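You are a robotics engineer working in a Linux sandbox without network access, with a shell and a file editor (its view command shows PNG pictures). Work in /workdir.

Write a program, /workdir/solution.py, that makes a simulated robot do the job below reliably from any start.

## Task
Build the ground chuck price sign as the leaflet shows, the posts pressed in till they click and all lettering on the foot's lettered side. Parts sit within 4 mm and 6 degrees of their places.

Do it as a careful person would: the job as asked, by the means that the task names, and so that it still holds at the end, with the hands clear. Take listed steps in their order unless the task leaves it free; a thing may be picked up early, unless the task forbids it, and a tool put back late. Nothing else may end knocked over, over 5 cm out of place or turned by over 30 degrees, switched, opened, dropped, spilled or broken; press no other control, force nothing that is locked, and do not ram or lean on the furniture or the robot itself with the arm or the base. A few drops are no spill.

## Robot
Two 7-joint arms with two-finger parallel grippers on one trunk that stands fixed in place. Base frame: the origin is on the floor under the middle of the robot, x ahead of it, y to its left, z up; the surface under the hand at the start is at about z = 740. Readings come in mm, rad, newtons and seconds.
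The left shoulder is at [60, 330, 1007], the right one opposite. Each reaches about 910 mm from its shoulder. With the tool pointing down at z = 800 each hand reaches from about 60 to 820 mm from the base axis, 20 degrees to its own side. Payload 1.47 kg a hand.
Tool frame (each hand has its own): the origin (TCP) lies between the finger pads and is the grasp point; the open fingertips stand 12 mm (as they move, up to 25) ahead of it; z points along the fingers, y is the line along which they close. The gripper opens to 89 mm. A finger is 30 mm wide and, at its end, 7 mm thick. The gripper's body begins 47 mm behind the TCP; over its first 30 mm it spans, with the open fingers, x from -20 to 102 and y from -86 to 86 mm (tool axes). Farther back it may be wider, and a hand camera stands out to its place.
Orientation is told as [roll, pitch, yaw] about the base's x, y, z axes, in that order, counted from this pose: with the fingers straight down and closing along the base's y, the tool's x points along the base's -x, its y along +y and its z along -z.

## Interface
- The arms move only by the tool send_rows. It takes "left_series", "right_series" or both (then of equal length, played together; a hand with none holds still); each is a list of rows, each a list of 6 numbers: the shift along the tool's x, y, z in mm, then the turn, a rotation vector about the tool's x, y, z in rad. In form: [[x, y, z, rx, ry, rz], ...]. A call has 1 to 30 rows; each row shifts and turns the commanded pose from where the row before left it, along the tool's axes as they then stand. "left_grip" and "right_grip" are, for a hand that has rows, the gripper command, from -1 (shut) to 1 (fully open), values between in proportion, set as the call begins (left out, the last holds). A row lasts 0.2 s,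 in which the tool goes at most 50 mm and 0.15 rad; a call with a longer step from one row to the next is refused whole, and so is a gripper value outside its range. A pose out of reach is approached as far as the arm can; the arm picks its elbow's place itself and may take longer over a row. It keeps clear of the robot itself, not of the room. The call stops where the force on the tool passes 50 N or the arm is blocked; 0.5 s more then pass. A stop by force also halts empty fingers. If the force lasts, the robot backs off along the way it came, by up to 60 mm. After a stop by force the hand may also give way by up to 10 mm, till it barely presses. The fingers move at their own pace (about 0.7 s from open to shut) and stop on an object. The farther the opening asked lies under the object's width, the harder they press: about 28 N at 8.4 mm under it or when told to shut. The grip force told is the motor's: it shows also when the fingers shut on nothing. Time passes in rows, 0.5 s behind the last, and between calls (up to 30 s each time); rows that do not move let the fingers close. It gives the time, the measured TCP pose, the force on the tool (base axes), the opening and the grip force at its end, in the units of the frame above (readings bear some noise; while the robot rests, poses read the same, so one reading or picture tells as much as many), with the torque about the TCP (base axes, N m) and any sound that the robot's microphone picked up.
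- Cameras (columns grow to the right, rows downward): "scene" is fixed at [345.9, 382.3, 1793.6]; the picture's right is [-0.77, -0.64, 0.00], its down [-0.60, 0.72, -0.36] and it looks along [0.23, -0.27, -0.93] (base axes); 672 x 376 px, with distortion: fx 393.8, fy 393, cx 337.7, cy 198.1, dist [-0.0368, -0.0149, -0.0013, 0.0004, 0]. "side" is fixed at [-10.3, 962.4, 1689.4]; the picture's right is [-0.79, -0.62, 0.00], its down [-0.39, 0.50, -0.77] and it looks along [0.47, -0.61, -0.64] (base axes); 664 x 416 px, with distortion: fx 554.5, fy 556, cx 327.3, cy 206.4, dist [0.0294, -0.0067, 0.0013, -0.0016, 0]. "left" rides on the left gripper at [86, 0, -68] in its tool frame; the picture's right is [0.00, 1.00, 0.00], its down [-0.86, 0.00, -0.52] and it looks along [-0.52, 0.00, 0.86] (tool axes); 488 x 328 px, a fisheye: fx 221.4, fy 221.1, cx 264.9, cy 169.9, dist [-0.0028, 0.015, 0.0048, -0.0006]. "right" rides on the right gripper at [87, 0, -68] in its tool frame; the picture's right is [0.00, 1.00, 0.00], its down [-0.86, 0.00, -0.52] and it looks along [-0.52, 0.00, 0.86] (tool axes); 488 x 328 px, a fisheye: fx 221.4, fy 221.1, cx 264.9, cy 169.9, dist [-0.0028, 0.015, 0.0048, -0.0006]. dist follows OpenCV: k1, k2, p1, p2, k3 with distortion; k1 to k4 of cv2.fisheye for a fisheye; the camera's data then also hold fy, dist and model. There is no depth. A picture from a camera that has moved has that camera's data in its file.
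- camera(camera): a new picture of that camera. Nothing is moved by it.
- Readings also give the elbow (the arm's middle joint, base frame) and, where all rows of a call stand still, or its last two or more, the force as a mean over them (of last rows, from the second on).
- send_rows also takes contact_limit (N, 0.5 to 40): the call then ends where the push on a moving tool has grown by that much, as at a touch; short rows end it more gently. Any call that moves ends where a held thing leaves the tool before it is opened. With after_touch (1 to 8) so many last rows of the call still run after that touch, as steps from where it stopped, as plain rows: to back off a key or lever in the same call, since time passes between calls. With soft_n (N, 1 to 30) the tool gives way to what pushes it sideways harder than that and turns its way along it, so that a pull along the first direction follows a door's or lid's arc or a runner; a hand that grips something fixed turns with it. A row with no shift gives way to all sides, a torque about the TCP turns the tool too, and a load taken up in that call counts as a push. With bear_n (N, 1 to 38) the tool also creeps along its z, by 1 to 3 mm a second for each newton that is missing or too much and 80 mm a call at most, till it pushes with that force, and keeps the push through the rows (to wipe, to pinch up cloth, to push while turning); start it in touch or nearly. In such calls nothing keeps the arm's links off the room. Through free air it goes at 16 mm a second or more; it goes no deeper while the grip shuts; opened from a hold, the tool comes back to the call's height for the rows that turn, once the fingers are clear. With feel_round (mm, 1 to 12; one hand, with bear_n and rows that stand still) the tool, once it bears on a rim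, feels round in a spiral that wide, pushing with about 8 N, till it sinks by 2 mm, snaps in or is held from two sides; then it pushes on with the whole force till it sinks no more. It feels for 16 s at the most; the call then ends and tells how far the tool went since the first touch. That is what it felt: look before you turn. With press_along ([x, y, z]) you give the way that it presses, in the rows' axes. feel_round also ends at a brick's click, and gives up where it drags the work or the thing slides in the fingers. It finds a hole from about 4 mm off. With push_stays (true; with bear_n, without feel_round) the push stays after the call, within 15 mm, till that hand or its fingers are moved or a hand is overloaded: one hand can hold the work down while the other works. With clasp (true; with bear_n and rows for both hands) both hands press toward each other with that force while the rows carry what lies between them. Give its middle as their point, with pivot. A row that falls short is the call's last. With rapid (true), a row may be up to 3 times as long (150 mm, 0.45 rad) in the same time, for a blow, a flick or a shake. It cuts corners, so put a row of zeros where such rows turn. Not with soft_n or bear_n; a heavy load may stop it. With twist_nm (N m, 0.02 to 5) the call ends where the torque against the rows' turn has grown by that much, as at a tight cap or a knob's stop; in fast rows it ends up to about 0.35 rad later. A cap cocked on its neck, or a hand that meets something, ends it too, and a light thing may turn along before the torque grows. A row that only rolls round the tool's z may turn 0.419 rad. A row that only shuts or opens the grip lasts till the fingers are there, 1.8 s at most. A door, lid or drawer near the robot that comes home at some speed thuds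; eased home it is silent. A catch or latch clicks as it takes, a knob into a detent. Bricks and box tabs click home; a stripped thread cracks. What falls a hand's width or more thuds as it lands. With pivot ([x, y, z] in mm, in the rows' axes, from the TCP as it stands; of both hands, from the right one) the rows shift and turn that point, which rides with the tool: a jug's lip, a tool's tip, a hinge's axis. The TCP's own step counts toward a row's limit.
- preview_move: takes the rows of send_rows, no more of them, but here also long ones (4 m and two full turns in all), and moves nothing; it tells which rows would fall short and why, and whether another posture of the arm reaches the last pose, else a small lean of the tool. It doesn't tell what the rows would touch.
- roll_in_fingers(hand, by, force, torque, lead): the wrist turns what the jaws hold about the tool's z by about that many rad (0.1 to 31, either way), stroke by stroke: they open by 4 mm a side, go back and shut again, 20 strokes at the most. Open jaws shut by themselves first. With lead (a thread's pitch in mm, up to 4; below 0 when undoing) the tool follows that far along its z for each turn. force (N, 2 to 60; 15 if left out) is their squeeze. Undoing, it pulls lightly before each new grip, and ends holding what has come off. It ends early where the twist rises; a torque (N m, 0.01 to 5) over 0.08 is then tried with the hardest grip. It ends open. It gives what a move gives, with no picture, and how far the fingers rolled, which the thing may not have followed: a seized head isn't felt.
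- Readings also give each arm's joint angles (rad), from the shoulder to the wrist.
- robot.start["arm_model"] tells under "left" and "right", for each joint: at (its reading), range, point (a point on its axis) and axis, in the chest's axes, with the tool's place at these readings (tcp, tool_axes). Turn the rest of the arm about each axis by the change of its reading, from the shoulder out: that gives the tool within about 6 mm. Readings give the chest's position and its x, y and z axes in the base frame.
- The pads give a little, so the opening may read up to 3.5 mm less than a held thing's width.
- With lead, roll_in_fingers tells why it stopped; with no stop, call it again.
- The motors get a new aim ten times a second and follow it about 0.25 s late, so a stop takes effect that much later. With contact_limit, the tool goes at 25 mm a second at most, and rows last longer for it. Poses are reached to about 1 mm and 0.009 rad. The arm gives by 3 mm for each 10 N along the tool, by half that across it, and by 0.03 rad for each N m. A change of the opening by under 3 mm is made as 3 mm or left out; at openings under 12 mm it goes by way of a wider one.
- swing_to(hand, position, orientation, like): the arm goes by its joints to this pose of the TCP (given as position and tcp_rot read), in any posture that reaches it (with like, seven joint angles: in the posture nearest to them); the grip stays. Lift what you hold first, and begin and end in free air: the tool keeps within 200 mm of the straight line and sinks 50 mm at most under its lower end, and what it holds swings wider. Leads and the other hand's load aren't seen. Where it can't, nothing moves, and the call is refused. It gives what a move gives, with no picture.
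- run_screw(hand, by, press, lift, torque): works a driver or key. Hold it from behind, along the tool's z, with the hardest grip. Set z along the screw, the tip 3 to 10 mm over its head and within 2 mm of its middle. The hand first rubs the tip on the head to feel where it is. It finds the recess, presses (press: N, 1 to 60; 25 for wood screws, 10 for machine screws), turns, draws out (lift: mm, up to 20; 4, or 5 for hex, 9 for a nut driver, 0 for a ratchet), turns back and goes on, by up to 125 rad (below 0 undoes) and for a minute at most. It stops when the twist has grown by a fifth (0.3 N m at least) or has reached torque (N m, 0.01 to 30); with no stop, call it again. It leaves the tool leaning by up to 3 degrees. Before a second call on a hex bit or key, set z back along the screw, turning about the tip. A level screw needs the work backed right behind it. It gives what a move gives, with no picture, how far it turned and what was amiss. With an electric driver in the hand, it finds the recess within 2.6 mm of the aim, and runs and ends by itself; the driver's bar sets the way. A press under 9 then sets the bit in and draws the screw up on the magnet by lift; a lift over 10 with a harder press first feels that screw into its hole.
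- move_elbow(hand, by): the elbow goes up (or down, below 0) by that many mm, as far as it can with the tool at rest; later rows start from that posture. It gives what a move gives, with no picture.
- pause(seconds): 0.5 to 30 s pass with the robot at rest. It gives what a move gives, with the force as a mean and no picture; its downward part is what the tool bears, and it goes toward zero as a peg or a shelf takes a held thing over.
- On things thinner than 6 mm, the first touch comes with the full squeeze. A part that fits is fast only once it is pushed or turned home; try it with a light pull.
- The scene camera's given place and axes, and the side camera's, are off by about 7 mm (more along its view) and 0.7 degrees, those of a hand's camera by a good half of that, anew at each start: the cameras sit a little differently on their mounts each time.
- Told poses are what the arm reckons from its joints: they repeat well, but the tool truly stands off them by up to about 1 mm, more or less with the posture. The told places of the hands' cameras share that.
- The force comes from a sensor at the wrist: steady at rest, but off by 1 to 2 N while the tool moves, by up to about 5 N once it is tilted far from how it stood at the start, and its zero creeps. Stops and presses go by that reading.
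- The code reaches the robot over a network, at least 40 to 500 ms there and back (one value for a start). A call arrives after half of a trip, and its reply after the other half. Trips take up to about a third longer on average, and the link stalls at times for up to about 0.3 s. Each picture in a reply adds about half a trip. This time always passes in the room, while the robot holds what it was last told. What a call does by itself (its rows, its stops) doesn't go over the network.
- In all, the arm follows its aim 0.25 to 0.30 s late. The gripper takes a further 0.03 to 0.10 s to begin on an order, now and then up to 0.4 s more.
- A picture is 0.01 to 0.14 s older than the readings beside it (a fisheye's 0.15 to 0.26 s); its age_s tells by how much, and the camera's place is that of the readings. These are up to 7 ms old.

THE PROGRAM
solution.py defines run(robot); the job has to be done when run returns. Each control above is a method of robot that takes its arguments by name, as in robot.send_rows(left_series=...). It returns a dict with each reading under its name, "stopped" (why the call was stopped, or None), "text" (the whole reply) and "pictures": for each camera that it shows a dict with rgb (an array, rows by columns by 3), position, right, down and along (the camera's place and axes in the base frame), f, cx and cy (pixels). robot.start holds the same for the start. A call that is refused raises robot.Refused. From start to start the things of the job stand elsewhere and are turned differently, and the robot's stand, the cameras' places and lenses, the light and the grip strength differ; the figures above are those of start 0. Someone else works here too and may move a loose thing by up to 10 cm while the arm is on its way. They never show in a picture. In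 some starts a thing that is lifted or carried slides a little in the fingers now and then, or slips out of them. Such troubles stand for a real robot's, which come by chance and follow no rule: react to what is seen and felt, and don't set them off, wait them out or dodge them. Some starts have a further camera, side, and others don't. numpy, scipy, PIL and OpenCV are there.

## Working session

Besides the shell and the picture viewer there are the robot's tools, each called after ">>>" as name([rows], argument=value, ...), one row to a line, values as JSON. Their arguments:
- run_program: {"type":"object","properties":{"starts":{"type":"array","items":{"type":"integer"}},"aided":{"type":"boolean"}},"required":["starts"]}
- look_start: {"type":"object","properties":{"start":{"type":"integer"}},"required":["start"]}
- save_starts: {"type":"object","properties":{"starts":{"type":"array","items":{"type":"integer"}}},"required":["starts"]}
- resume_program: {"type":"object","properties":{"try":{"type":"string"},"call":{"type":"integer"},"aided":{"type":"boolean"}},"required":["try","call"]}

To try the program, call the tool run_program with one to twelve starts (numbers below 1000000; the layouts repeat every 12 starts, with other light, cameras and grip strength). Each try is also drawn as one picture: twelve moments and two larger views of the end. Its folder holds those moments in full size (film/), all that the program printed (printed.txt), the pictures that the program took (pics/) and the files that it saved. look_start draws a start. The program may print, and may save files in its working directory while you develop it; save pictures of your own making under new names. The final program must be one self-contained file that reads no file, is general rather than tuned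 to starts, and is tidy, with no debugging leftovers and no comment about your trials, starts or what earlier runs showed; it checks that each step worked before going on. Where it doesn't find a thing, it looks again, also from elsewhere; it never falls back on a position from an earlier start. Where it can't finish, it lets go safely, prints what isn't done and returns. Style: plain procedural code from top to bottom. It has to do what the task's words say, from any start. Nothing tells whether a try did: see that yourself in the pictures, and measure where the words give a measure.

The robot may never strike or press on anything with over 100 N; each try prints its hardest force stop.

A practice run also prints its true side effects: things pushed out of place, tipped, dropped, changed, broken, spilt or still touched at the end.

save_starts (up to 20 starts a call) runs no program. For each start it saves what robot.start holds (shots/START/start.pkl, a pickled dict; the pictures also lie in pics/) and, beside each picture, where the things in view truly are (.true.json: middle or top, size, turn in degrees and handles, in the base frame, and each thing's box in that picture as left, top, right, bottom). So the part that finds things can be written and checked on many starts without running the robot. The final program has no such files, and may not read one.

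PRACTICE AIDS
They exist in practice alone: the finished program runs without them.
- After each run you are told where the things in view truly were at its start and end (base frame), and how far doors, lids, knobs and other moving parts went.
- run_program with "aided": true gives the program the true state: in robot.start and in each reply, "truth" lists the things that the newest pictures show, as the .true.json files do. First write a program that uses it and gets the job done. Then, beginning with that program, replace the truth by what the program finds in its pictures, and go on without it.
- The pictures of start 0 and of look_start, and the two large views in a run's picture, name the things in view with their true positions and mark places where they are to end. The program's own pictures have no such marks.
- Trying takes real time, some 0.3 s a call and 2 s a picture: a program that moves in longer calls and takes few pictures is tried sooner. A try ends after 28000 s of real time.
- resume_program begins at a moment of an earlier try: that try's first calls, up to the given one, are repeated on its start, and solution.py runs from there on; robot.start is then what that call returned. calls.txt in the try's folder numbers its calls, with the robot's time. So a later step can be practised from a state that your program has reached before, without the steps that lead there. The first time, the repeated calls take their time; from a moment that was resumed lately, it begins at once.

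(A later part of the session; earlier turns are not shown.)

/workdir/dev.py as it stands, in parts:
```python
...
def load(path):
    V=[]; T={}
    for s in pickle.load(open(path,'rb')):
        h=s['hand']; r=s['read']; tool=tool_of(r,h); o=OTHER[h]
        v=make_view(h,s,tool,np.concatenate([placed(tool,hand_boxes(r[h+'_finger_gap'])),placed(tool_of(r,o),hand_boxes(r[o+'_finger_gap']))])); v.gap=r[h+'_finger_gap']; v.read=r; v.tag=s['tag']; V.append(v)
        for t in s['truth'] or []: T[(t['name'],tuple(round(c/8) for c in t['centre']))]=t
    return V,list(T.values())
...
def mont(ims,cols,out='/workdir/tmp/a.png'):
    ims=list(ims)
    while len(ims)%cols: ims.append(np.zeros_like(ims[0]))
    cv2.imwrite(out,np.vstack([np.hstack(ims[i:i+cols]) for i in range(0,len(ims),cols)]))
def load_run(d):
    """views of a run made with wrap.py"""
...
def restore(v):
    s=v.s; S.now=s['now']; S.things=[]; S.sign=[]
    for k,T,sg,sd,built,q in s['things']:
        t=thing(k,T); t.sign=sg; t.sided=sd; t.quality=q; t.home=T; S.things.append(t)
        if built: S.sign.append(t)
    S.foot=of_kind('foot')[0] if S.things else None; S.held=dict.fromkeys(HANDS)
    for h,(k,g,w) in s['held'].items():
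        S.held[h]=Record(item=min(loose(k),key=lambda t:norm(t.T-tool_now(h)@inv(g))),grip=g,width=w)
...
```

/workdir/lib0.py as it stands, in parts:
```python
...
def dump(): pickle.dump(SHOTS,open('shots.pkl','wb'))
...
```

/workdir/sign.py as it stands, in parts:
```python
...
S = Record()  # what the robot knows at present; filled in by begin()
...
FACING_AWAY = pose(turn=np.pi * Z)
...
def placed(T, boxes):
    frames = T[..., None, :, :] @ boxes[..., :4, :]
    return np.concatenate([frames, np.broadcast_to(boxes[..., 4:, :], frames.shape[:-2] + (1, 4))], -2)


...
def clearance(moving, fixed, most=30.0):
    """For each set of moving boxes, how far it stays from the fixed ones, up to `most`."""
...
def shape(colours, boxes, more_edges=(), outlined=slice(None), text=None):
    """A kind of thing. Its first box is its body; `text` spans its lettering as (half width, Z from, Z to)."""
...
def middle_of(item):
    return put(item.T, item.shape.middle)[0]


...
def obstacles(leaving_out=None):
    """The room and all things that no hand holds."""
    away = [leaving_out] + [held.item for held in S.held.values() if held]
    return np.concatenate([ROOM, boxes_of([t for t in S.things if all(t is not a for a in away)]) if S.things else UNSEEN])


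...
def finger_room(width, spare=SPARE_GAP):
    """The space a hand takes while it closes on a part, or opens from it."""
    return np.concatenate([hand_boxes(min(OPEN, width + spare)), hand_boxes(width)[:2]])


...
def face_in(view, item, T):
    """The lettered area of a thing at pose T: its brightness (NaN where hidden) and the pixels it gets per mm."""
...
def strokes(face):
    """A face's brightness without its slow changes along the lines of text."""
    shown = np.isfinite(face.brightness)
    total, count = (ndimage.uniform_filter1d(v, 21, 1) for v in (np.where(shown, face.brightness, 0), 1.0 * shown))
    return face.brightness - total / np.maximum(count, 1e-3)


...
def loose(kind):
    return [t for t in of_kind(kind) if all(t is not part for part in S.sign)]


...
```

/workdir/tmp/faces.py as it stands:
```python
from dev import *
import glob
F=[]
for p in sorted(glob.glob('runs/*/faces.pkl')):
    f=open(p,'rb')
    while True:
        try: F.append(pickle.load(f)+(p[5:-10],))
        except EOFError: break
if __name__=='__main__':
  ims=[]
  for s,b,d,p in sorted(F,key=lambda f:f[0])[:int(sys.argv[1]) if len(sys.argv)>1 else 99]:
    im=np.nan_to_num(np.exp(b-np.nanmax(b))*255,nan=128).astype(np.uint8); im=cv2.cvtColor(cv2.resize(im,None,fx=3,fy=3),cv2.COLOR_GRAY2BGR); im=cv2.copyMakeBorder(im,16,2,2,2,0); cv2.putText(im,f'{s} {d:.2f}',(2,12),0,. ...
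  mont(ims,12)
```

```bash
cd /workdir && ./lg 012_start1 | grep -v -E "@ view|swing.*dq0.[01]. *$|^ *#|truth sign foot|measure_sign|measure_held" | cut -c1-150 | awk 'NR>5' | head -170
```

```text
 < settle 0.68 <tile [528.1 -426.5 781.] q0.68> cpu0.1
 ink tile [None, None] None
 < settle 0.73 <tile [528.12 -426.3 780.99] q0.73> cpu0.1
 ink tile [None, None] None
 < settle 0.78 <tile [528.18 -426.29 780.99] q0.78> cpu0.1
 ink tile [None, None] None
 < settle 0.78 <tile [528.12 -426.37 780.99] q0.78> cpu0.1
 ink tile [None, None] None
 < settle 0.78 <tile [528.09 -426.34 780.99] q0.78> cpu0.1
 ink tile [None, None] None
< examine None <tile [528.09 -426.34 780.99] q0.78> cpu1.9
 truth figure six tile est-true [0.09 -0.34 0.99] yaw -90.0 tilt 0 est yaw 89.4 tilt 0.9
> examine <tile [527.87 -298.71 781.] q0.81>
 < settle 0.71 <tile [528.01 -298.6 781.] q0.71> cpu0.1
 ink tile [None, None] None
 < settle 0.75 <tile [528.1 -298.47 781.] q0.75> cpu0.1
 ink tile [None, None] None
 < settle 0.79 <tile [528.2 -298.43 780.99] q0.79> cpu0.1
 ink tile [None, None] None
 < settle 0.79 <tile [528.13 -298.33 780.99] q0.79> cpu0.1
 ink tile [None, None] None
 < settle 0.78 <tile [528.1 -298.17 780.99] q0.78> cpu0.1
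 ink tile ['0.019 d0.62 s1.00', None] None
< examine None <tile [528.1 -298.17 780.99] q0.78> cpu2.0
 truth figure four tile est-true [0.1 -0.17 -0.01] yaw -90.0 tilt 0 est yaw -90.3 tilt 0.8
> examine <tile [632.45 -298.45 781.] q0.78>
 < settle 0.67 <tile [632.81 -298.68 781.] q0.67> cpu0.1
 ink tile [None, None] None
 < settle 0.75 <tile [633.03 -298.61 781.] q0.75> cpu0.1
 ink tile [None, '0.484 d0.64 s1.00'] None
< examine None <tile 7 [633.03 -298.61 781.] q0.75> cpu1.2
 truth figure seven tile est-true [0.03 -0.61 -0.] yaw -90.0 tilt 0 est yaw -90.7 tilt 0.8
> examine <foot [607.79 -0.83 758.] q0.80>
 < settle 0.66 <foot [608.43 -0.77 758.] q0.66> cpu0.3
 ink foot [None, '0.518 d0.65 s1.00'] foot
< examine None <foot foot [608.43 -0.77 758.] q0.66> cpu0.7
> examine <post [737.91 -235.38 828.41] q0.47>
 < settle 0.58 <post [737.58 -235.73 828.41] q0.58> cpu0.0
< examine None <post [737.58 -235.73 828.41] q0.58> cpu0.5
 truth grooved post est-true [-0.42 -0.73 0.41] yaw -90.0 tilt 0 est yaw 90.1 tilt 0.2
> pick_up <post [737.58 -235.73 828.41] q0.58> .
 < plan_pick {cost=0.39 hand=right width=18.00 spare=14.00} <post [737.58 -235.73 828.41] q0.58> cpu1.2
< pick_up None <post [737.3 -234.63 895.5] q0.58> cpu1.2
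> put_in right {cost=0.10 spare=14.00}
 < watch True cpu0.4
 truth grooved post est-true [0.76 0.09 -0.47] yaw -90.0 tilt 0 est yaw 90.9 tilt 0.3
 truth grooved post est-true [0.81 -0.06 -0.51] yaw -91.0 tilt 0 est yaw 90.6 tilt 0.4
< put_in None cpu0.7
< sits_right . <post [608.79 114.87 835.1] q0.58> cpu0.1
 truth grooved post est-true [1.04 -0.43 -1.5] yaw -91.0 tilt 0 est yaw 90.1 tilt 0.0
> press_home <post [609.04 114.57 834.5] q0.58>
< press_home None <post [609.04 114.57 834.5] q0.58> cpu0.2
> examine <post [737.98 -295.31 828.44] q0.56>
 < settle 0.48 <post [737.6 -295.72 828.43] q0.48> cpu0.0
< examine None <post [737.6 -295.72 828.43] q0.48> cpu0.5
 truth grooved post est-true [-0.4 -0.72 0.43] yaw -90.0 tilt 0 est yaw 90.1 tilt 0.3
> pick_up <post [737.6 -295.72 828.43] q0.48> .
 < plan_pick {cost=0.14 hand=right width=18.00 spare=14.00} <post [737.6 -295.72 828.43] q0.48> cpu1.5
< pick_up None <post [739.31 -294.58 896.53] q0.48> cpu1.5
> put_in right {cost=0.12 spare=14.00}
 < watch True cpu0.5
 truth grooved post est-true [0.56 -0.61 -0.42] yaw -90.0 tilt 0 est yaw 89.8 tilt 0.5
 truth grooved post est-true [1.2 -0.3 0.1] yaw -90.0 tilt 0 est yaw 89.9 tilt 0.3
< put_in None cpu0.7
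< sits_right . <post [609.49 -115.06 835.5] q0.48> cpu0.1
 truth grooved post est-true [1.08 -0.08 -1.5] yaw -90.0 tilt 0 est yaw 90.0 tilt 0.0
> press_home <post [609.08 -115.08 834.5] q0.48>
< press_home None <post [609.08 -115.08 834.5] q0.48> cpu0.1
> examine <rail [687.88 381.44 751.] q0.84>
 < settle 0.81 <rail [688.51 381.98 751.] q0.81> cpu0.2
 ink rail [None, '0.039 d0.61 s1.00'] None
< examine None <rail [688.51 381.98 751.] q0.81> cpu0.8
 truth price rail est-true [0.51 -0.02 -0.] yaw 100.0 tilt 0 est yaw 100.2 tilt 0.0
> pick_up <rail [688.51 381.98 751.] q0.81> .
 < plan_pick {cost=1.10 hand=left width=18.00 spare=14.00} <rail [688.51 381.98 751.] q0.81> cpu0.7
< pick_up None <rail [688.35 383.22 822.62] q0.81> cpu0.8
> put_in left {cost=0.47 spare=14.00}
 < watch True cpu0.2
 truth price rail est-true [-0.01 0.67 1.42] yaw -90.0 tilt 0 est yaw -90.4 tilt 0.7
 truth price rail est-true [-0.18 1.06 1.95] yaw -90.0 tilt 1 est yaw -90.1 tilt 0.2
 truth price rail est-true [-0.38 0.63 2.01] yaw -90.0 tilt 1 est yaw -90.5 tilt 0.7
< put_in None cpu1.1
< sits_right . <rail [608.17 1.52 788.78] q0.81> cpu0.1
 truth price rail est-true [0.74 -1.34 -0.] yaw -90.0 tilt 0 est yaw -89.9 tilt 0.0
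> examine <tile [402.4 -107.44 746.] q0.79>
 < settle 0.74 <tile [402.73 -107.15 746.] q0.74> cpu0.2
 ink tile [None, '0.006 d1.04 s1.00'] None
< examine None <tile [402.73 -107.15 746.] q0.74> cpu0.7
 truth figure nine tile est-true [-0.27 -1.15 -0.] yaw 119.0 tilt 90 est yaw 119.2 tilt 90.0
> pick_up <tile [402.73 -107.15 746.] q0.74> .
 < plan_pick {cost=21.82 hand=left width=36.00 spare=14.00} <tile [402.73 -107.15 746.] q0.74> cpu11.7
< pick_up None <tile [403.65 -106.24 816.66] q0.74> cpu11.8
> show left
 truth figure nine tile est-true [0.22 0.72 -0.43] yaw 157.0 tilt 122 est yaw 157.6 tilt 122.0
 ink tile ['0.567 d1.32 s0.99', '0.062 d1.41 s0.99'] None
< show None cpu0.7
< plan_handover None cpu0.3
> lay_down left
< lay_down None cpu0.4
> examine <tile [399.04 -152.88 746.] q0.71>
 < settle 0.67 <tile [400.05 -152.66 746.] q0.67> cpu0.2
 ink tile [None, '0.005 d0.90 s1.00'] None
< examine None <tile [400.05 -152.66 746.] q0.67> cpu0.7
 truth dollar tile est-true [0.05 -0.66 -0.] yaw -87.0 tilt 90 est yaw -86.7 tilt 90.0
> pick_up <tile [400.05 -152.66 746.] q0.67> .
 < plan_pick {cost=6.22 hand=left width=36.00 spare=14.00} <tile [400.05 -152.66 746.] q0.67> cpu23.3
< pick_up None <tile [399.42 -152.53 817.08] q0.67> cpu23.5
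> show left
 truth dollar tile est-true [0.7 2.06 0.45] yaw -17.0 tilt 21 est yaw -17.1 tilt 19.6
 ink tile ['0.548 d1.33 s1.00', None] None
< show None cpu0.6
< plan_handover {width=12.00} cpu0.6
> hand_over left {width=12.00}
 truth dollar tile est-true [0.65 0.13 0.21] yaw -16.0 tilt 22 est yaw -16.5 tilt 22.4
< hand_over None cpu0.3
> put_in right {cost=0.23 spare=14.00}
 < watch True cpu0.2
 truth dollar tile est-true [-0.36 -0.42 0.39] yaw -90.0 tilt 0 est yaw -90.4 tilt 0.7
 truth dollar tile est-true [0.3 -0.34 0.32] yaw -89.0 tilt 1 est yaw -90.0 tilt 0.6
< put_in None cpu0.8
< sits_right . <tile $ [608.95 79.31 818.83] q0.67> cpu0.1
 truth dollar tile est-true [0.18 0.99 -0.] yaw -90.0 tilt 0 est yaw -89.9 tilt 0.0
> examine <tile [464.84 10.49 746.] q0.81>
 < settle 0.67 <tile [464.9 11.27 746.] q0.67> cpu0.2
 ink tile [None, '0.006 d0.83 s1.00'] None
< examine None <tile [464.9 11.27 746.] q0.67> cpu0.8
 truth point tile est-true [-0.1 -0.73 -0.] yaw 100.0 tilt 90 est yaw 100.3 tilt 90.0
> pick_up <tile [464.9 11.27 746.] q0.67> .
 < plan_pick {cost=6.04 hand=left width=36.00 spare=14.00} <tile [464.9 11.27 746.] q0.67> cpu17.9
< pick_up None <tile [465.08 10.91 816.91] q0.67> cpu18.0
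> show left
 truth point tile est-true [0.18 0.06 -0.31] yaw 178.0 tilt 117 est yaw 177.3 tilt 117.3
 ink tile ['0.181 d1.38 s1.00', '0.057 d1.41 s1.00'] None
< show None cpu0.5
< plan_handover {width=12.00} cpu0.6
> hand_over left {width=12.00}
 truth point tile est-true [-0.07 0.13 -0.59] yaw 0.0 tilt 70 est yaw -0.6 tilt 69.4
< hand_over None cpu0.2
> put_in right {cost=0.52 spare=14.00}
 < watch True cpu0.3
 truth point tile est-true [0.23 -1.13 -0.29] yaw -90.0 tilt 1 est yaw -90.1 tilt 0.9
 truth point tile est-true [-0.06 -0.78 0.93] yaw -90.0 tilt 0 est yaw -89.7 tilt 0.4
< put_in None cpu0.8
< sits_right . <tile . [608.76 -1.56 818.92] q0.67> cpu0.1
 truth point tile est-true [-0.39 -0.92 -0.] yaw -90.0 tilt 0 est yaw -89.9 tilt 0.0
> examine <tile 9 [380.42 -298.98 746.26] q0.74>
 < settle 0.63 <tile 9 [379.95 -299.43 746.26] q0.63> cpu0.2
 ink tile [None, '0.005 d0.96 s1.00'] 9
< examine None <tile 9 [379.95 -299.43 746.26] q0.63> cpu0.8
 truth figure nine tile est-true [-0.05 -0.43 0.26] yaw -45.0 tilt 90 est yaw -45.0 tilt 90.0
> pick_up <tile 9 [379.95 -299.43 746.26] q0.63> .
 < plan_pick {cost=6.11 hand=left width=36.00 spare=14.00} <tile 9 [379.95 -299.43 746.26] q0.63> cpu4.6
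< pick_up None <tile 9 [379.33 -299.75 814.24] q0.63> cpu4.8
< plan_handover {width=12.00} cpu0.5
> hand_over left {width=12.00}
 truth figure nine tile est-true [-1.21 -0.27 -1.21] yaw -9.0 tilt 42 est yaw -8.5 tilt 42.0
< hand_over None cpu0.2
> put_in right {cost=0.29 spare=14.00}
 < watch True cpu1.0
 truth figure nine tile est-true [-0.21 -1.46 -0.81] yaw -90.0 tilt 1 est yaw -90.1 tilt 1.5
 truth figure nine tile est-true [-0.09 -0.18 1.63] yaw -90.0 tilt 1 est yaw -89.9 tilt 0.4
< put_in None cpu1.5
< sits_right . <tile 9 [608.89 -40.86 819.34] q0.63> cpu0.1
 truth figure nine tile est-true [0.01 -0.6 -0.] yaw -90.0 tilt 0 est yaw -89.9 tilt 0.0
> examine <tile [680.31 -311.5 746.] q0.69>
 < settle 0.66 <tile [680.18 -310.93 746.] q0.66> cpu0.2
 ink tile [None, '0.449 d1.08 s1.00'] None
< examine None <tile 3 [680.18 -310.93 746.] q0.66> cpu0.6
 truth figure three tile est-true [-0.82 0.07 -0.] yaw 5.0 tilt 90 est yaw 6.1 tilt 90.0
> pick_up <tile 3 [680.18 -310.93 746.] q0.66> .
```

View /workdir/runs/012_start1/film.png

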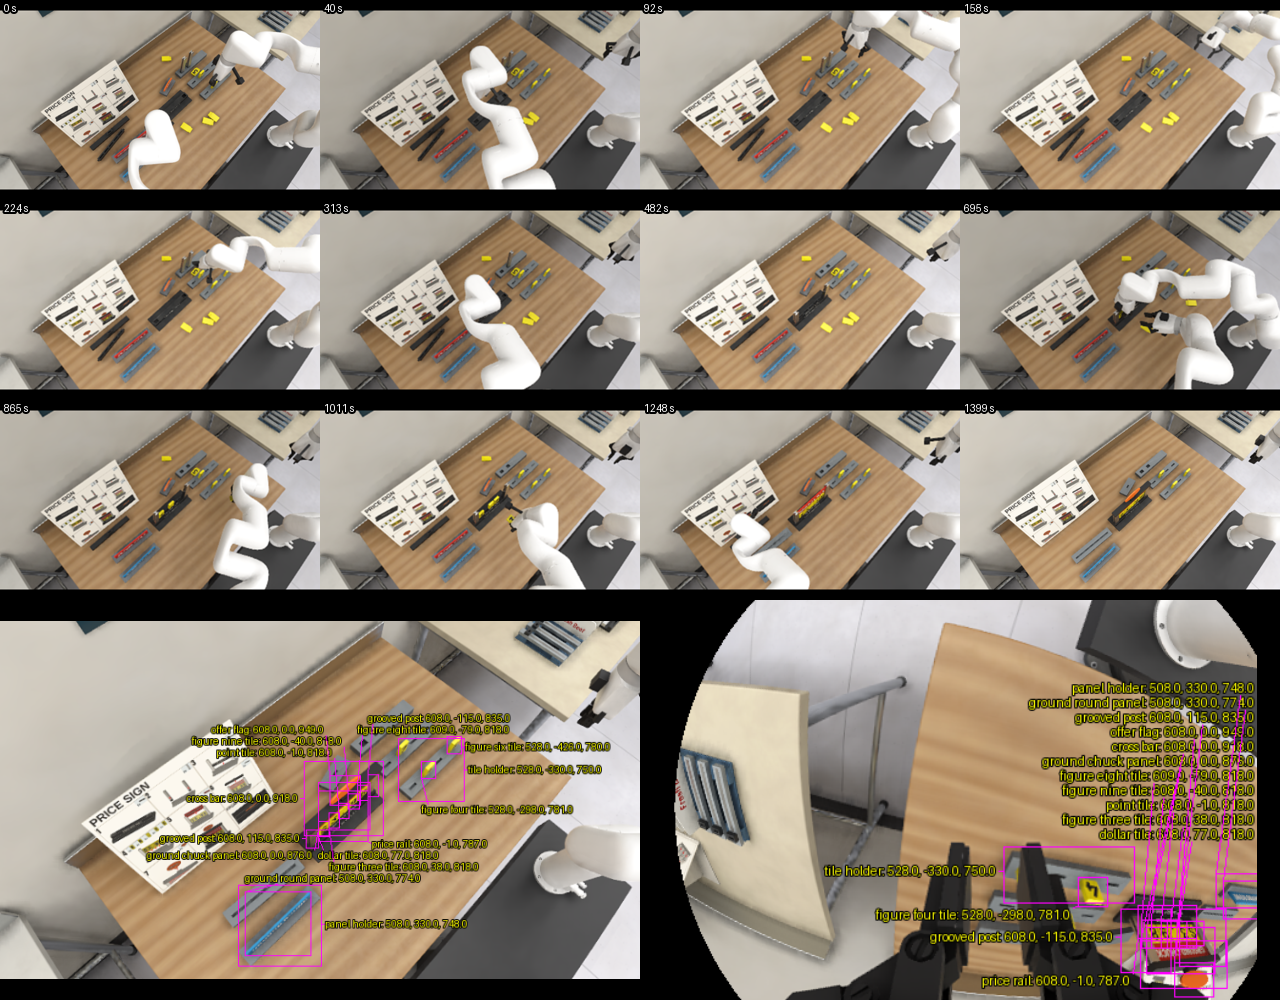

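```bash
cd /workdir && ./lg 012_start1 | grep -v -E "swing.*dq0.[01]. *$|^ *#|truth sign foot|measure_sign|measure_held" | cut -c1-150 | awk '/examine <panel/{p=1} p' | grep -v -E "@ view" | head -60; echo ======; ./lg 012_start2 | grep -n -E "SETBACK" | head
```

```text
> examine <panel [605.95 299.78 774.] q0.71>
 < settle 0.83 <panel [606.88 300.25 774.] q0.83> cpu0.1
 ink panel [None, '0.401 d0.57 s1.00'] panel
< examine None <panel panel [606.88 300.25 774.] q0.83> cpu0.7
 truth ground chuck panel est-true [0.88 0.25 0.] yaw -93.0 tilt 0 est yaw -93.4 tilt 0.1
> pick_up <panel panel [606.88 300.25 774.] q0.83> .
 < plan_pick {cost=0.11 hand=left width=6.00 spare=14.00} <panel panel [606.88 300.25 774.] q0.83> cpu2.0
< pick_up None <panel panel [607.34 300.4 845.] q0.83> cpu2.0
> put_in left {cost=0.15 spare=14.00}
 < watch True cpu0.2
 truth ground chuck panel est-true [-0.47 0.05 -0.25] yaw -90.0 tilt 0 est yaw -89.6 tilt 1.0
 truth ground chuck panel est-true [0.22 -0.53 -0.38] yaw -90.0 tilt 1 est yaw -90.0 tilt 0.3
< put_in None cpu0.9
< sits_right . <panel panel [608.15 -0.83 875.52] q0.83> cpu0.2
 truth ground chuck panel est-true [0.3 -0.63 -0.] yaw -90.0 tilt 0 est yaw -89.8 tilt 0.0
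> examine <bar [745.18 343.87 755.] q0.75>
 < settle 0.50 <bar [746.1 344.63 755.] q0.50> cpu0.2
< examine None <bar [746.1 344.63 755.] q0.50> cpu0.6
 truth cross bar est-true [0.1 -0.37 -0.] yaw -90.0 tilt 0 est yaw 89.6 tilt 0.0
> pick_up <bar [746.1 344.63 755.] q0.50> .
 < plan_pick {cost=0.55 hand=left width=27.00 spare=14.00} <bar [746.1 344.63 755.] q0.50> cpu1.1
< pick_up None <bar [745.44 344.41 822.4] q0.50> cpu1.1
> put_in left {cost=0.16 spare=14.00}
 < watch True cpu0.3
 truth cross bar est-true [1.03 -1.56 -1.01] yaw -90.0 tilt 0 est yaw 90.4 tilt 1.4
 truth cross bar est-true [1.49 -1.35 -1.] yaw -90.0 tilt 2 est yaw 91.2 tilt 0.9
 truth cross bar est-true [1.18 -1.37 -0.18] yaw -91.0 tilt 1 est yaw 89.3 tilt 0.1
< put_in None cpu1.1
< sits_right . <bar [608.8 -0.66 918.22] q0.50> cpu0.2
 truth cross bar est-true [0.24 -0.91 -0.] yaw -90.0 tilt 0 est yaw 90.1 tilt 0.0
> examine <flag [726.55 -97.16 776.5] q0.55>
 < settle 0.79 <flag [726.24 -96.37 776.5] q0.79> cpu0.1
 ink flag [None, None] None
 < settle 0.74 <flag [726.28 -96.61 776.5] q0.74> cpu0.1
 ink flag [None, None] None
 < settle 0.76 <flag [726.27 -96.37 776.5] q0.76> cpu0.1
 ink flag [None, None] None
 < settle 0.77 <flag [726.25 -96.44 776.5] q0.77> cpu0.1
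 ink flag [None, None] None
< examine None <flag [726.25 -96.44 776.5] q0.77> cpu1.1
 truth offer flag est-true [0.25 -0.44 -0.5] yaw -73.0 tilt 0 est yaw 107.3 tilt 0.1
> pick_up <flag [726.25 -96.44 776.5] q0.77> .
 < plan_pick {cost=0.08 hand=right width=6.00 spare=14.00} <flag [726.25 -96.44 776.5] q0.77> cpu3.5
< pick_up None <flag [726.32 -96.91 846.] q0.77> cpu3.5
> put_in right {cost=0.44 spare=14.00}
 < watch True cpu0.2
 truth offer flag est-true [1.28 -0.02 -1.8] yaw 91.0 tilt 0 est yaw -89.4 tilt 0.2
 truth offer flag est-true [0.39 -0.66 -1.37] yaw 90.0 tilt 0 est yaw -89.8 tilt 0.3
< put_in None cpu0.8
< sits_right . <flag [608.66 0.18 948.03] q0.77> cpu0.2
 truth offer flag est-true [-0.16 -0.14 0.5] yaw 90.0 tilt 0 est yaw -89.9 tilt 0.0
======
315:< pick_up SETBACK the right hand missed the tile
331:< examine SETBACK the tile is not where it was
497:< pick_up SETBACK no hand can reach the tile
517:< pick_up SETBACK no hand can reach the tile
790:< pick_up SETBACK no hand can reach the tile
809:< pick_up SETBACK no hand can reach the tile
```

```bash
cd /workdir && ./lg 012_start2 280 335 | grep -v -E "swing.*dq0.[01]. *$" | cut -c1-170;  ./lg 012_start2 480 500 | grep -v -E "swing.*dq0.[01]. *$" | cut -c1-170
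```

```text
 # 229 send_ l [607.7 98.1 812.7] F [0.8 -0.3 0.] gap 18.1 n1 contact_limit=8 stopped in row 1 (left hand): the force on the tool changed by as much as was asked; the com
 # 230 send_ l [607.8 98.2 812.6] F [-0.1 0.1 0.] gap 32.4 n1 
 # 231 send_ l [606.7 97.5 977.1] F [-0.3 -0.1 -0.2] gap 32.4 n7 
< put_in None cpu0.7
@ view 51 left call 233
@ view 52 right call 234
 < measure_sign 0.62 cpu0.0
 truth sign foot est-true [-0.65 -0.74 -0.] yaw -90.0 tilt 0 est yaw -89.9 tilt 0.0
< sits_right . <rail rail [608.3 99.32 788.08] q0.73> cpu0.1
 truth price rail est-true [-0.65 -1.74 -0.] yaw -90.0 tilt 0 est yaw -89.9 tilt 0.0
> examine <tile [420.05 -7.74 746.] q0.79>
 @ view 53 right call 242
 @ view 54 right call 246
 < settle 0.58 <tile [421.69 -6.47 746.] q0.58> cpu0.2
 ink tile [None, '0.006 d0.81 s1.00'] None
< examine None <tile [421.69 -6.47 746.] q0.58> cpu0.8
 truth figure eight tile est-true [0.69 0.53 0.] yaw 179.0 tilt 90 est yaw 178.6 tilt 90.0
> pick_up <tile [421.69 -6.47 746.] q0.58> .
 < plan_pick {cost=6.08 hand=right width=36.00 spare=14.00} <tile [421.69 -6.47 746.] q0.58> cpu22.8
 # 247 send_ r [395. 18.9 869.9] F [-0.1 -0.3 -0.2] gap 50.0 n1 
 @ view 55 right call 250
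 # 251 send_ r [420.2 -15.7 835.7] F [0. -0.2 0.2] gap 50.0 n1 
 # 252 send_ r [420.1 -14.7 765.8] F [0. -0.1 -0.1] gap 50.0 n14 contact_limit=6 
 # 253 send_ r [420.1 -16.1 765.5] F [-0.2 -0.4 -0.1] gap 0.0 n1 
 # 254 send_ r [420. -15.7 765.3] F [0.2 -0.3 -0.1] gap 50.5 n1 
 # 255 send_ r [419.7 -15.7 835.9] F [-0.1 -0.1 -0.1] gap 50.5 n2 
< pick_up SETBACK the right hand missed the tile
> examine <tile [420.27 -7.2 746.] q0.58>
 @ view 56 right call 261
 @ view 57 right call 267
 < settle 0.01 <tile [420.27 -7.2 746.] q0.58> cpu0.2
 @ view 58 right call 270
 < settle 0.02 <tile [420.27 -7.2 746.] q0.58> cpu0.2
< examine SETBACK the tile is not where it was
 # 273 send_ l [299.9 559.7 1040.] F [-0.1 -0.2 0.1] gap 88.8 n1 
> examine <tile [579.58 -252.76 746.] q0.71>
 @ view 88 right call 414
 @ view 89 right call 419
 < settle 0.63 <tile [580.58 -251.71 746.] q0.63> cpu0.1
 ink tile [None, '0.009 d0.86 s1.00'] None
< examine None <tile [580.58 -251.71 746.] q0.63> cpu0.7
 truth point tile est-true [0.58 0.29 0.] yaw -167.0 tilt 90 est yaw -166.4 tilt 90.0
> pick_up <tile [580.58 -251.71 746.] q0.63> .
 < plan_pick None <tile [580.58 -251.71 746.] q0.63> cpu2.0
< pick_up SETBACK no hand can reach the tile
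> examine <tile [580.58 -251.71 746.] q0.63>
```

```bash
cd /workdir && cat > tmp/p2.py <<'E'
from dev import *
V=load_run('012_start2')
for n in (53,54,55,56,57): print(n,[(t['centre'],t['yaw']) for t in V[n].s['truth'] if 'eight' in t['name']])
restore(V[90])
item=min(loose('tile'),key=lambda t:norm(middle_of(t)-[580,-252,746]))
print([(t.kind,middle_of(t).round()) for t in S.things if norm(middle_of(t)-middle_of(item))<200])
g=S.grips['tile']; tools=item.T@g.T
fixed=obstacles(item)
for w in np.unique(g.width):
    k=np.flatnonzero((g.width==w)&(tools[:,2,2]<-.4))
    for sp in (14,7):
        c=clearance(placed(tools[k],finger_room(w,sp)),fixed); j=k[np.argsort(-c)[:3]]
        print(w,sp,len(k),np.sort(c)[::-1][:5],tools[j,:3,2].round(2).tolist(),g.cost[j])
E
./py tmp/p2.py
```

```text
53 [([421.0, -7.0, 746.0], 179.0)]
54 [([421.0, -7.0, 746.0], 179.0)]
55 [([421.0, -7.0, 746.0], 179.0)]
56 [([456.0, 49.0, 746.0], 178.0)]
57 [([456.0, 49.0, 746.0], 178.0)]
[('tile', array([ 581., -252.,  746.])), ('tile', array([ 558., -441.,  746.])), ('tile', array([ 625., -404.,  772.])), ('tile', array([ 530., -326.,  781.])), ('tile', array([ 633., -198.,  781.])), ('tile', array([ 529., -199.,  781.])), ('tile holder', array([ 633., -231.,  750.])), ('post holder', array([ 725., -232.,  754.])), ('tile holder', array([ 529., -230.,  750.]))]
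12.0 14 0 [] [] []
12.0 7 0 [] [] []
36.0 14 168 [-8.66 -8.66 -8.82 -8.82 -9.06] [[-0.0, -0.0, -1.0], [-0.0, -0.0, -1.0], [0.04, -0.17, -0.98]] [0.68 0.68 1.07]
36.0 7 168 [-5.25 -5.25 -5.7  -5.7  -6.06] [[-0.0, -0.0, -1.0], [-0.0, -0.0, -1.0], [-0.04, 0.17, -0.98]] [0.68 0.68 1.07]
64.0 14 146 [-0.09 -0.43 -0.54 -0.54 -0.54] [[-0.0, -0.0, -1.0], [-0.0, -0.0, -1.0], [-0.0, -0.0, -1.0]] [0.85 0.94 0.85]
64.0 7 146 [ 0.72  0.4   0.24  0.08 -0.  ] [[-0.0, -0.0, -1.0], [-0.0, -0.0, -1.0], [-0.0, -0.0, -1.0]] [0.85 0.94 0.85]
```

```bash
cd /workdir && cat > tmp/g3.py <<'E'
import sys; sys.path.insert(0,'/workdir/tmp')
from faces import *
F+=pickle.load(open('tmp/faces_old.pkl','rb'))
print([(f[0],round(float(f[2]),2),round(float(np.isfinite(f[1]).mean()),2)) for f in F])
art=[]
for s in '$3.98467':
    fs=[f for f in F if f[0]==s and np.isfinite(f[1]).mean()>.985]
    b=max(fs,key=lambda f:f[2])[1]
    b=np.exp(np.nan_to_num(b,nan=np.nanmax(b))); b=cv2.resize(b,(12,19),interpolation=cv2.INTER_AREA)
    hi=np.percentile(b,80) if s!='.' else np.median(b[-5:]); ink=(hi-b)/(hi-b.min())
    art.append([''.join(' +#'[int(v>.3)+int(v>.68)] for v in r) for r in ink])
for r in zip(*art): print('|'.join(r))
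E
./py tmp/g3.py; for r in 012_start1; do awk '/^ *#/{print $3}' runs/$r/log.txt | sort | uniq -c; done; grep -c pause runs/012_start1/calls.txt; tail -3 runs/012_start1/calls.txt
```

```text
[('$', 1.24, 1.0), ('.', 0.52, 1.0), ('9', 1.22, 0.99), ('8', 1.29, 1.0), ('9', 1.33, 0.98), ('$', 1.36, 1.0), ('3', 0.94, 1.0), ('3', 1.04, 1.0), ('8', 1.22, 1.0), ('3', 1.04, 1.0), ('3', 1.04, 1.0), ('7', 0.64, 1.0), ('9', 1.32, 0.99), ('$', 1.33, 1.0), ('.', 1.38, 1.0), ('3', 1.08, 1.0), ('3', 0.83, 1.0), ('8', 1.23, 1.0), ('6', 0.53, 1.0), ('6', 0.52, 1.0), ('7', 0.51, 1.0), ('4', 0.54, 1.0), ('8', 1.21, 0.98), ('9', 1.21, 1.0), ('3', 0.56, 1.0), ('$', 1.19, 1.0), ('6', 0.35, 1.0), ('7', 0.42, 1.0), ('7', 0.42, 1.0), ('7', 0.36, 1.0), ('7', 0.42, 1.0), ('7', 0.41, 1.0), ('4', 0.35, 1.0), ('7', 0.36, 1.0), ('7', 0.41, 1.0), ('7', 0.36, 1.0), ('7', 0.36, 1.0), ('7', 0.41, 0.95)]
     ++     |            |            |            |            |            |            |            
     ##     |            |            |            |            |            |            |            
   +####    |  ++++++++  |            |    +##+    |   +####+   |    +++     |      +++   |  ########  
  +######+  |  ########+ |            |  +######   |  +######+  |   +##+     |    +####+  |  ########  
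  ###++###  |  +#######+ |            |  ###++###  |  ### +###  |   ###      |    ##+###  |  ##+++###  
  ##+  +##+ |      +###  |            |  ###  +##  |  ##+  +##  |   ##+      |   +#+  ##  |  ++   ##+  
  ##+   ##+ |     +###   |            |  ##+  +##  |  ##+  +##  |  +##+      |   +#+      |      +##+  
  ###       |    +###    |            |  ##+  +##+ |  ###  ###  |  ###       |   ##+      |      +##   
  +###+     |    ####+   |            |  ###  ###+ |  +######   | +##+  +++  |   ##++##+  |      ###   
   +####+   |     ++##+  |            |  +#######+ |   ######   | +##+  ##+  |   #######  |      ##+   
     ####+  |       +##  |            |   #######+ |  ###++##+  | ###+++###  |   ###++##+ |     +##+   
      +###  |        ##+ |            |    ++++##+ |  ##+  +##  | #########+ |   ##+  ##+ |     ###    
 +##   +##+ |  ++    ##+ |            |  +++  +##+ |  ##+  +##  | ++#######+ |   ##+  +#+ |     ##+    
 +##+   ##+ |  ###  +##+ |            |  ###  +##+ |  ##+  +##  |    +++###+ |   ##+  +#+ |    +##+    
  ###++###+ |  ###  +##  |     ##     |  +##++###  |  ###++###  |       ###  |   ### +##+ |    ###     
  +######+  |  +######+  |    +##+    |   ######+  |  +######+  |       ###  |   +#####+  |    ###     
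   +####+   |   +#####   |     ##     |    ####+   |   +####+   |       +#+  |    ####++  |   +##+     
     ##     |     ++     |            |            |            |       +++  |    +++++   |    +       
     ++     |            |            |            |            |+           |      +     |            
    193 send_
    349 swing
      1 swing_to
119
822 1395.3 s swing_to
823 1397.7 s swing_to
824 1399.3 s swing_to
```

```bash
cd /workdir && grep -h "ink " runs/01[12]*/log.txt | grep -v tile; cat > tmp/g4.py <<'E'
from dev import *
V=load_run('012_start1'); ims=[]; best={}
for v in V[16:]:
    restore(v)
    for t in S.things:
        if t.kind in('foot','rail','panel','flag') and any(t is p for p in S.sign) or t.kind=='flag':
            for T in (t.T,t.T@FACING_AWAY):
                f=face_in(v,t,T)
                if f.shown>.97 and np.nanstd(strokes(f))>.06 and f.detail>best.get(t.kind,(0,))[0]: best[t.kind]=(f.detail,f.brightness,np.nanstd(strokes(f)),v.n)
for k,(d,b,s,n) in best.items():
    print(k,d,s,n); im=np.nan_to_num(np.exp(b-np.nanmax(b))*255,nan=128).astype(np.uint8); im=cv2.resize(im,None,fx=4,fy=4); ims.append(cv2.copyMakeBorder(im,2,90-im.shape[0],2,730-im.shape[1],0))
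pickle.dump(best,open('tmp/texts.pkl','wb')); mont(ims,1)
E
./py tmp/g4.py
```

```text
 ink foot [None, '0.442 d0.71 s1.00'] foot
 ink rail [None, '0.039 d0.56 s1.00'] None
 ink foot [None, '0.434 d0.52 s1.00'] foot
 ink rail [None, '0.037 d0.56 s1.00'] None
 ink foot [None, '0.518 d0.65 s1.00'] foot
 ink rail [None, '0.039 d0.61 s1.00'] None
 ink panel [None, '0.401 d0.57 s1.00'] panel
 ink flag [None, None] None
 ink flag [None, None] None
 ink flag [None, None] None
 ink flag [None, None] None
 ink foot [None, '0.417 d0.69 s1.00'] foot
 ink rail [None, '0.236 d0.53 s1.00'] rail
foot 1.012038516294432 0.5259742423945348 36
flag 0.6314563352480294 0.19963555755785878 30
rail 1.0078967819076279 0.42628849010549447 126
panel 0.9507976812609342 0.4683513109366224 159
```

View /workdir/tmp/a.png

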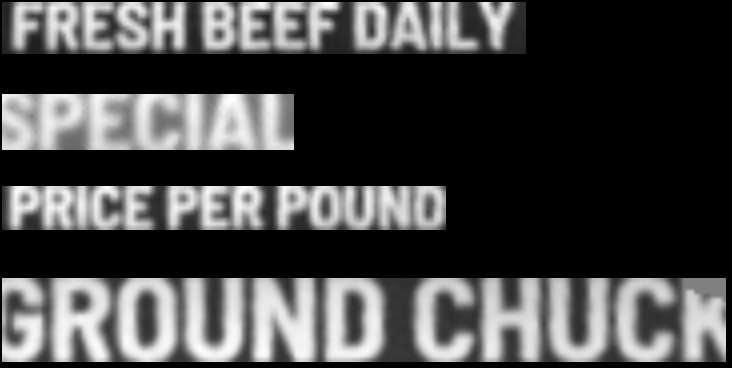

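```bash
cd /workdir
grep -h "< measure_held" runs/012*/log.txt | awk '{print $3}' | sort | tr '\n' ' '; echo; cat > tmp/g5.py <<'E'
from dev import *
best=pickle.load(open('tmp/texts.pkl','rb'))
for k,w in (('panel',90),('rail',74)):
    b=np.exp(best[k][1]); b=np.where(np.isfinite(b),b,np.nanmean(b)); b=cv2.resize(b,(w,5),interpolation=cv2.INTER_AREA); lo,hi=np.percentile(b,[8,95]); ink=(b-lo)/(hi-lo)
    for r in ink: print(''.join('.+#'[int(v>.33)+int(v>.66)] for v in r))
    print()
E
./py tmp/g5.py; cat edit.py
```

```text
0.21 0.43 0.49 0.49 0.49 0.51 0.51 0.53 0.53 0.54 0.54 0.54 0.56 0.56 0.56 0.57 0.60 0.60 0.60 0.60 0.62 0.63 0.63 0.63 0.63 0.66 0.68 0.69 0.70 0.71 0.72 0.72 0.73 0.74 0.75 0.76 0.79 0.79 0.79 0.79 0.79 0.80 0.80 0.81 0.81 0.82 0.82 0.82 0.83 0.83 0.84 0.86 0.87 
####+.+######..######..##..+##.+##+.+##.+#####+.....+####+..##..+#+.##+..##..+####+..+++++
+..++.+#+..##++##..##+.##..+##.####++##.##+..##+...+#+..++..##..+#+.##+..##.+#+..++..##+#+
++###.+#####+.+##..+#+.##..+##.+#######.##+..##+...+#+......#######.##+..##.+#+......####+
+.+##.###.##+.+##..###+##+.+##.###.####.##+..##+...+##..+#..##..+##.##+..##.+##..++..##++#
####+.+#+..##..######..+#####..##+..###.######+.....+####+..##..+#+..#####+..+####+..##..+

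.+####+####++#++###++####...####+####++####...####++####.##.##+##.##+####+
.+#+#####+####+#+.+++#+.....##+####+..##+##+..##+####++#+##.##+#####+#+.##
.+####+####+####+...+##+....####+###+.+####...####+##..#+#+.##+#####+#+.#+
.+#+...##+#++#+##++++#+.....##...##+..+#+#+...##...+#++#+##+##+#++##+#+.#+
.+#....#+.#++#.+##+.+###+...#+...+###+++.++...#+....+##+..+##..++.++.+#++.

def sub(p,a,b):
    import glob
    p=glob.glob('/workdir/src/'+p+'*')[0]; s=open(p).read(); assert s.count(a)==1,(p,s.count(a),a); open(p,'w').write(s.replace(a,b))
def redo(p,name,new):
    """replace a top-level def"""
    import glob,re
    p=glob.glob('/workdir/src/'+p+'*')[0]; s=open(p).read(); m=re.search(r'^def '+name+r'\(.*?(?=^\S|\Z)',s[:],re.S|re.M)
    a=s.index('def '+name+'('); m=re.compile(r'\n\n\n(?=\S)|\Z').search(s,a)
    open(p,'w').write(s[:a]+new.strip('\n')+(s[m.start():] if m.group() else '\n'))
```

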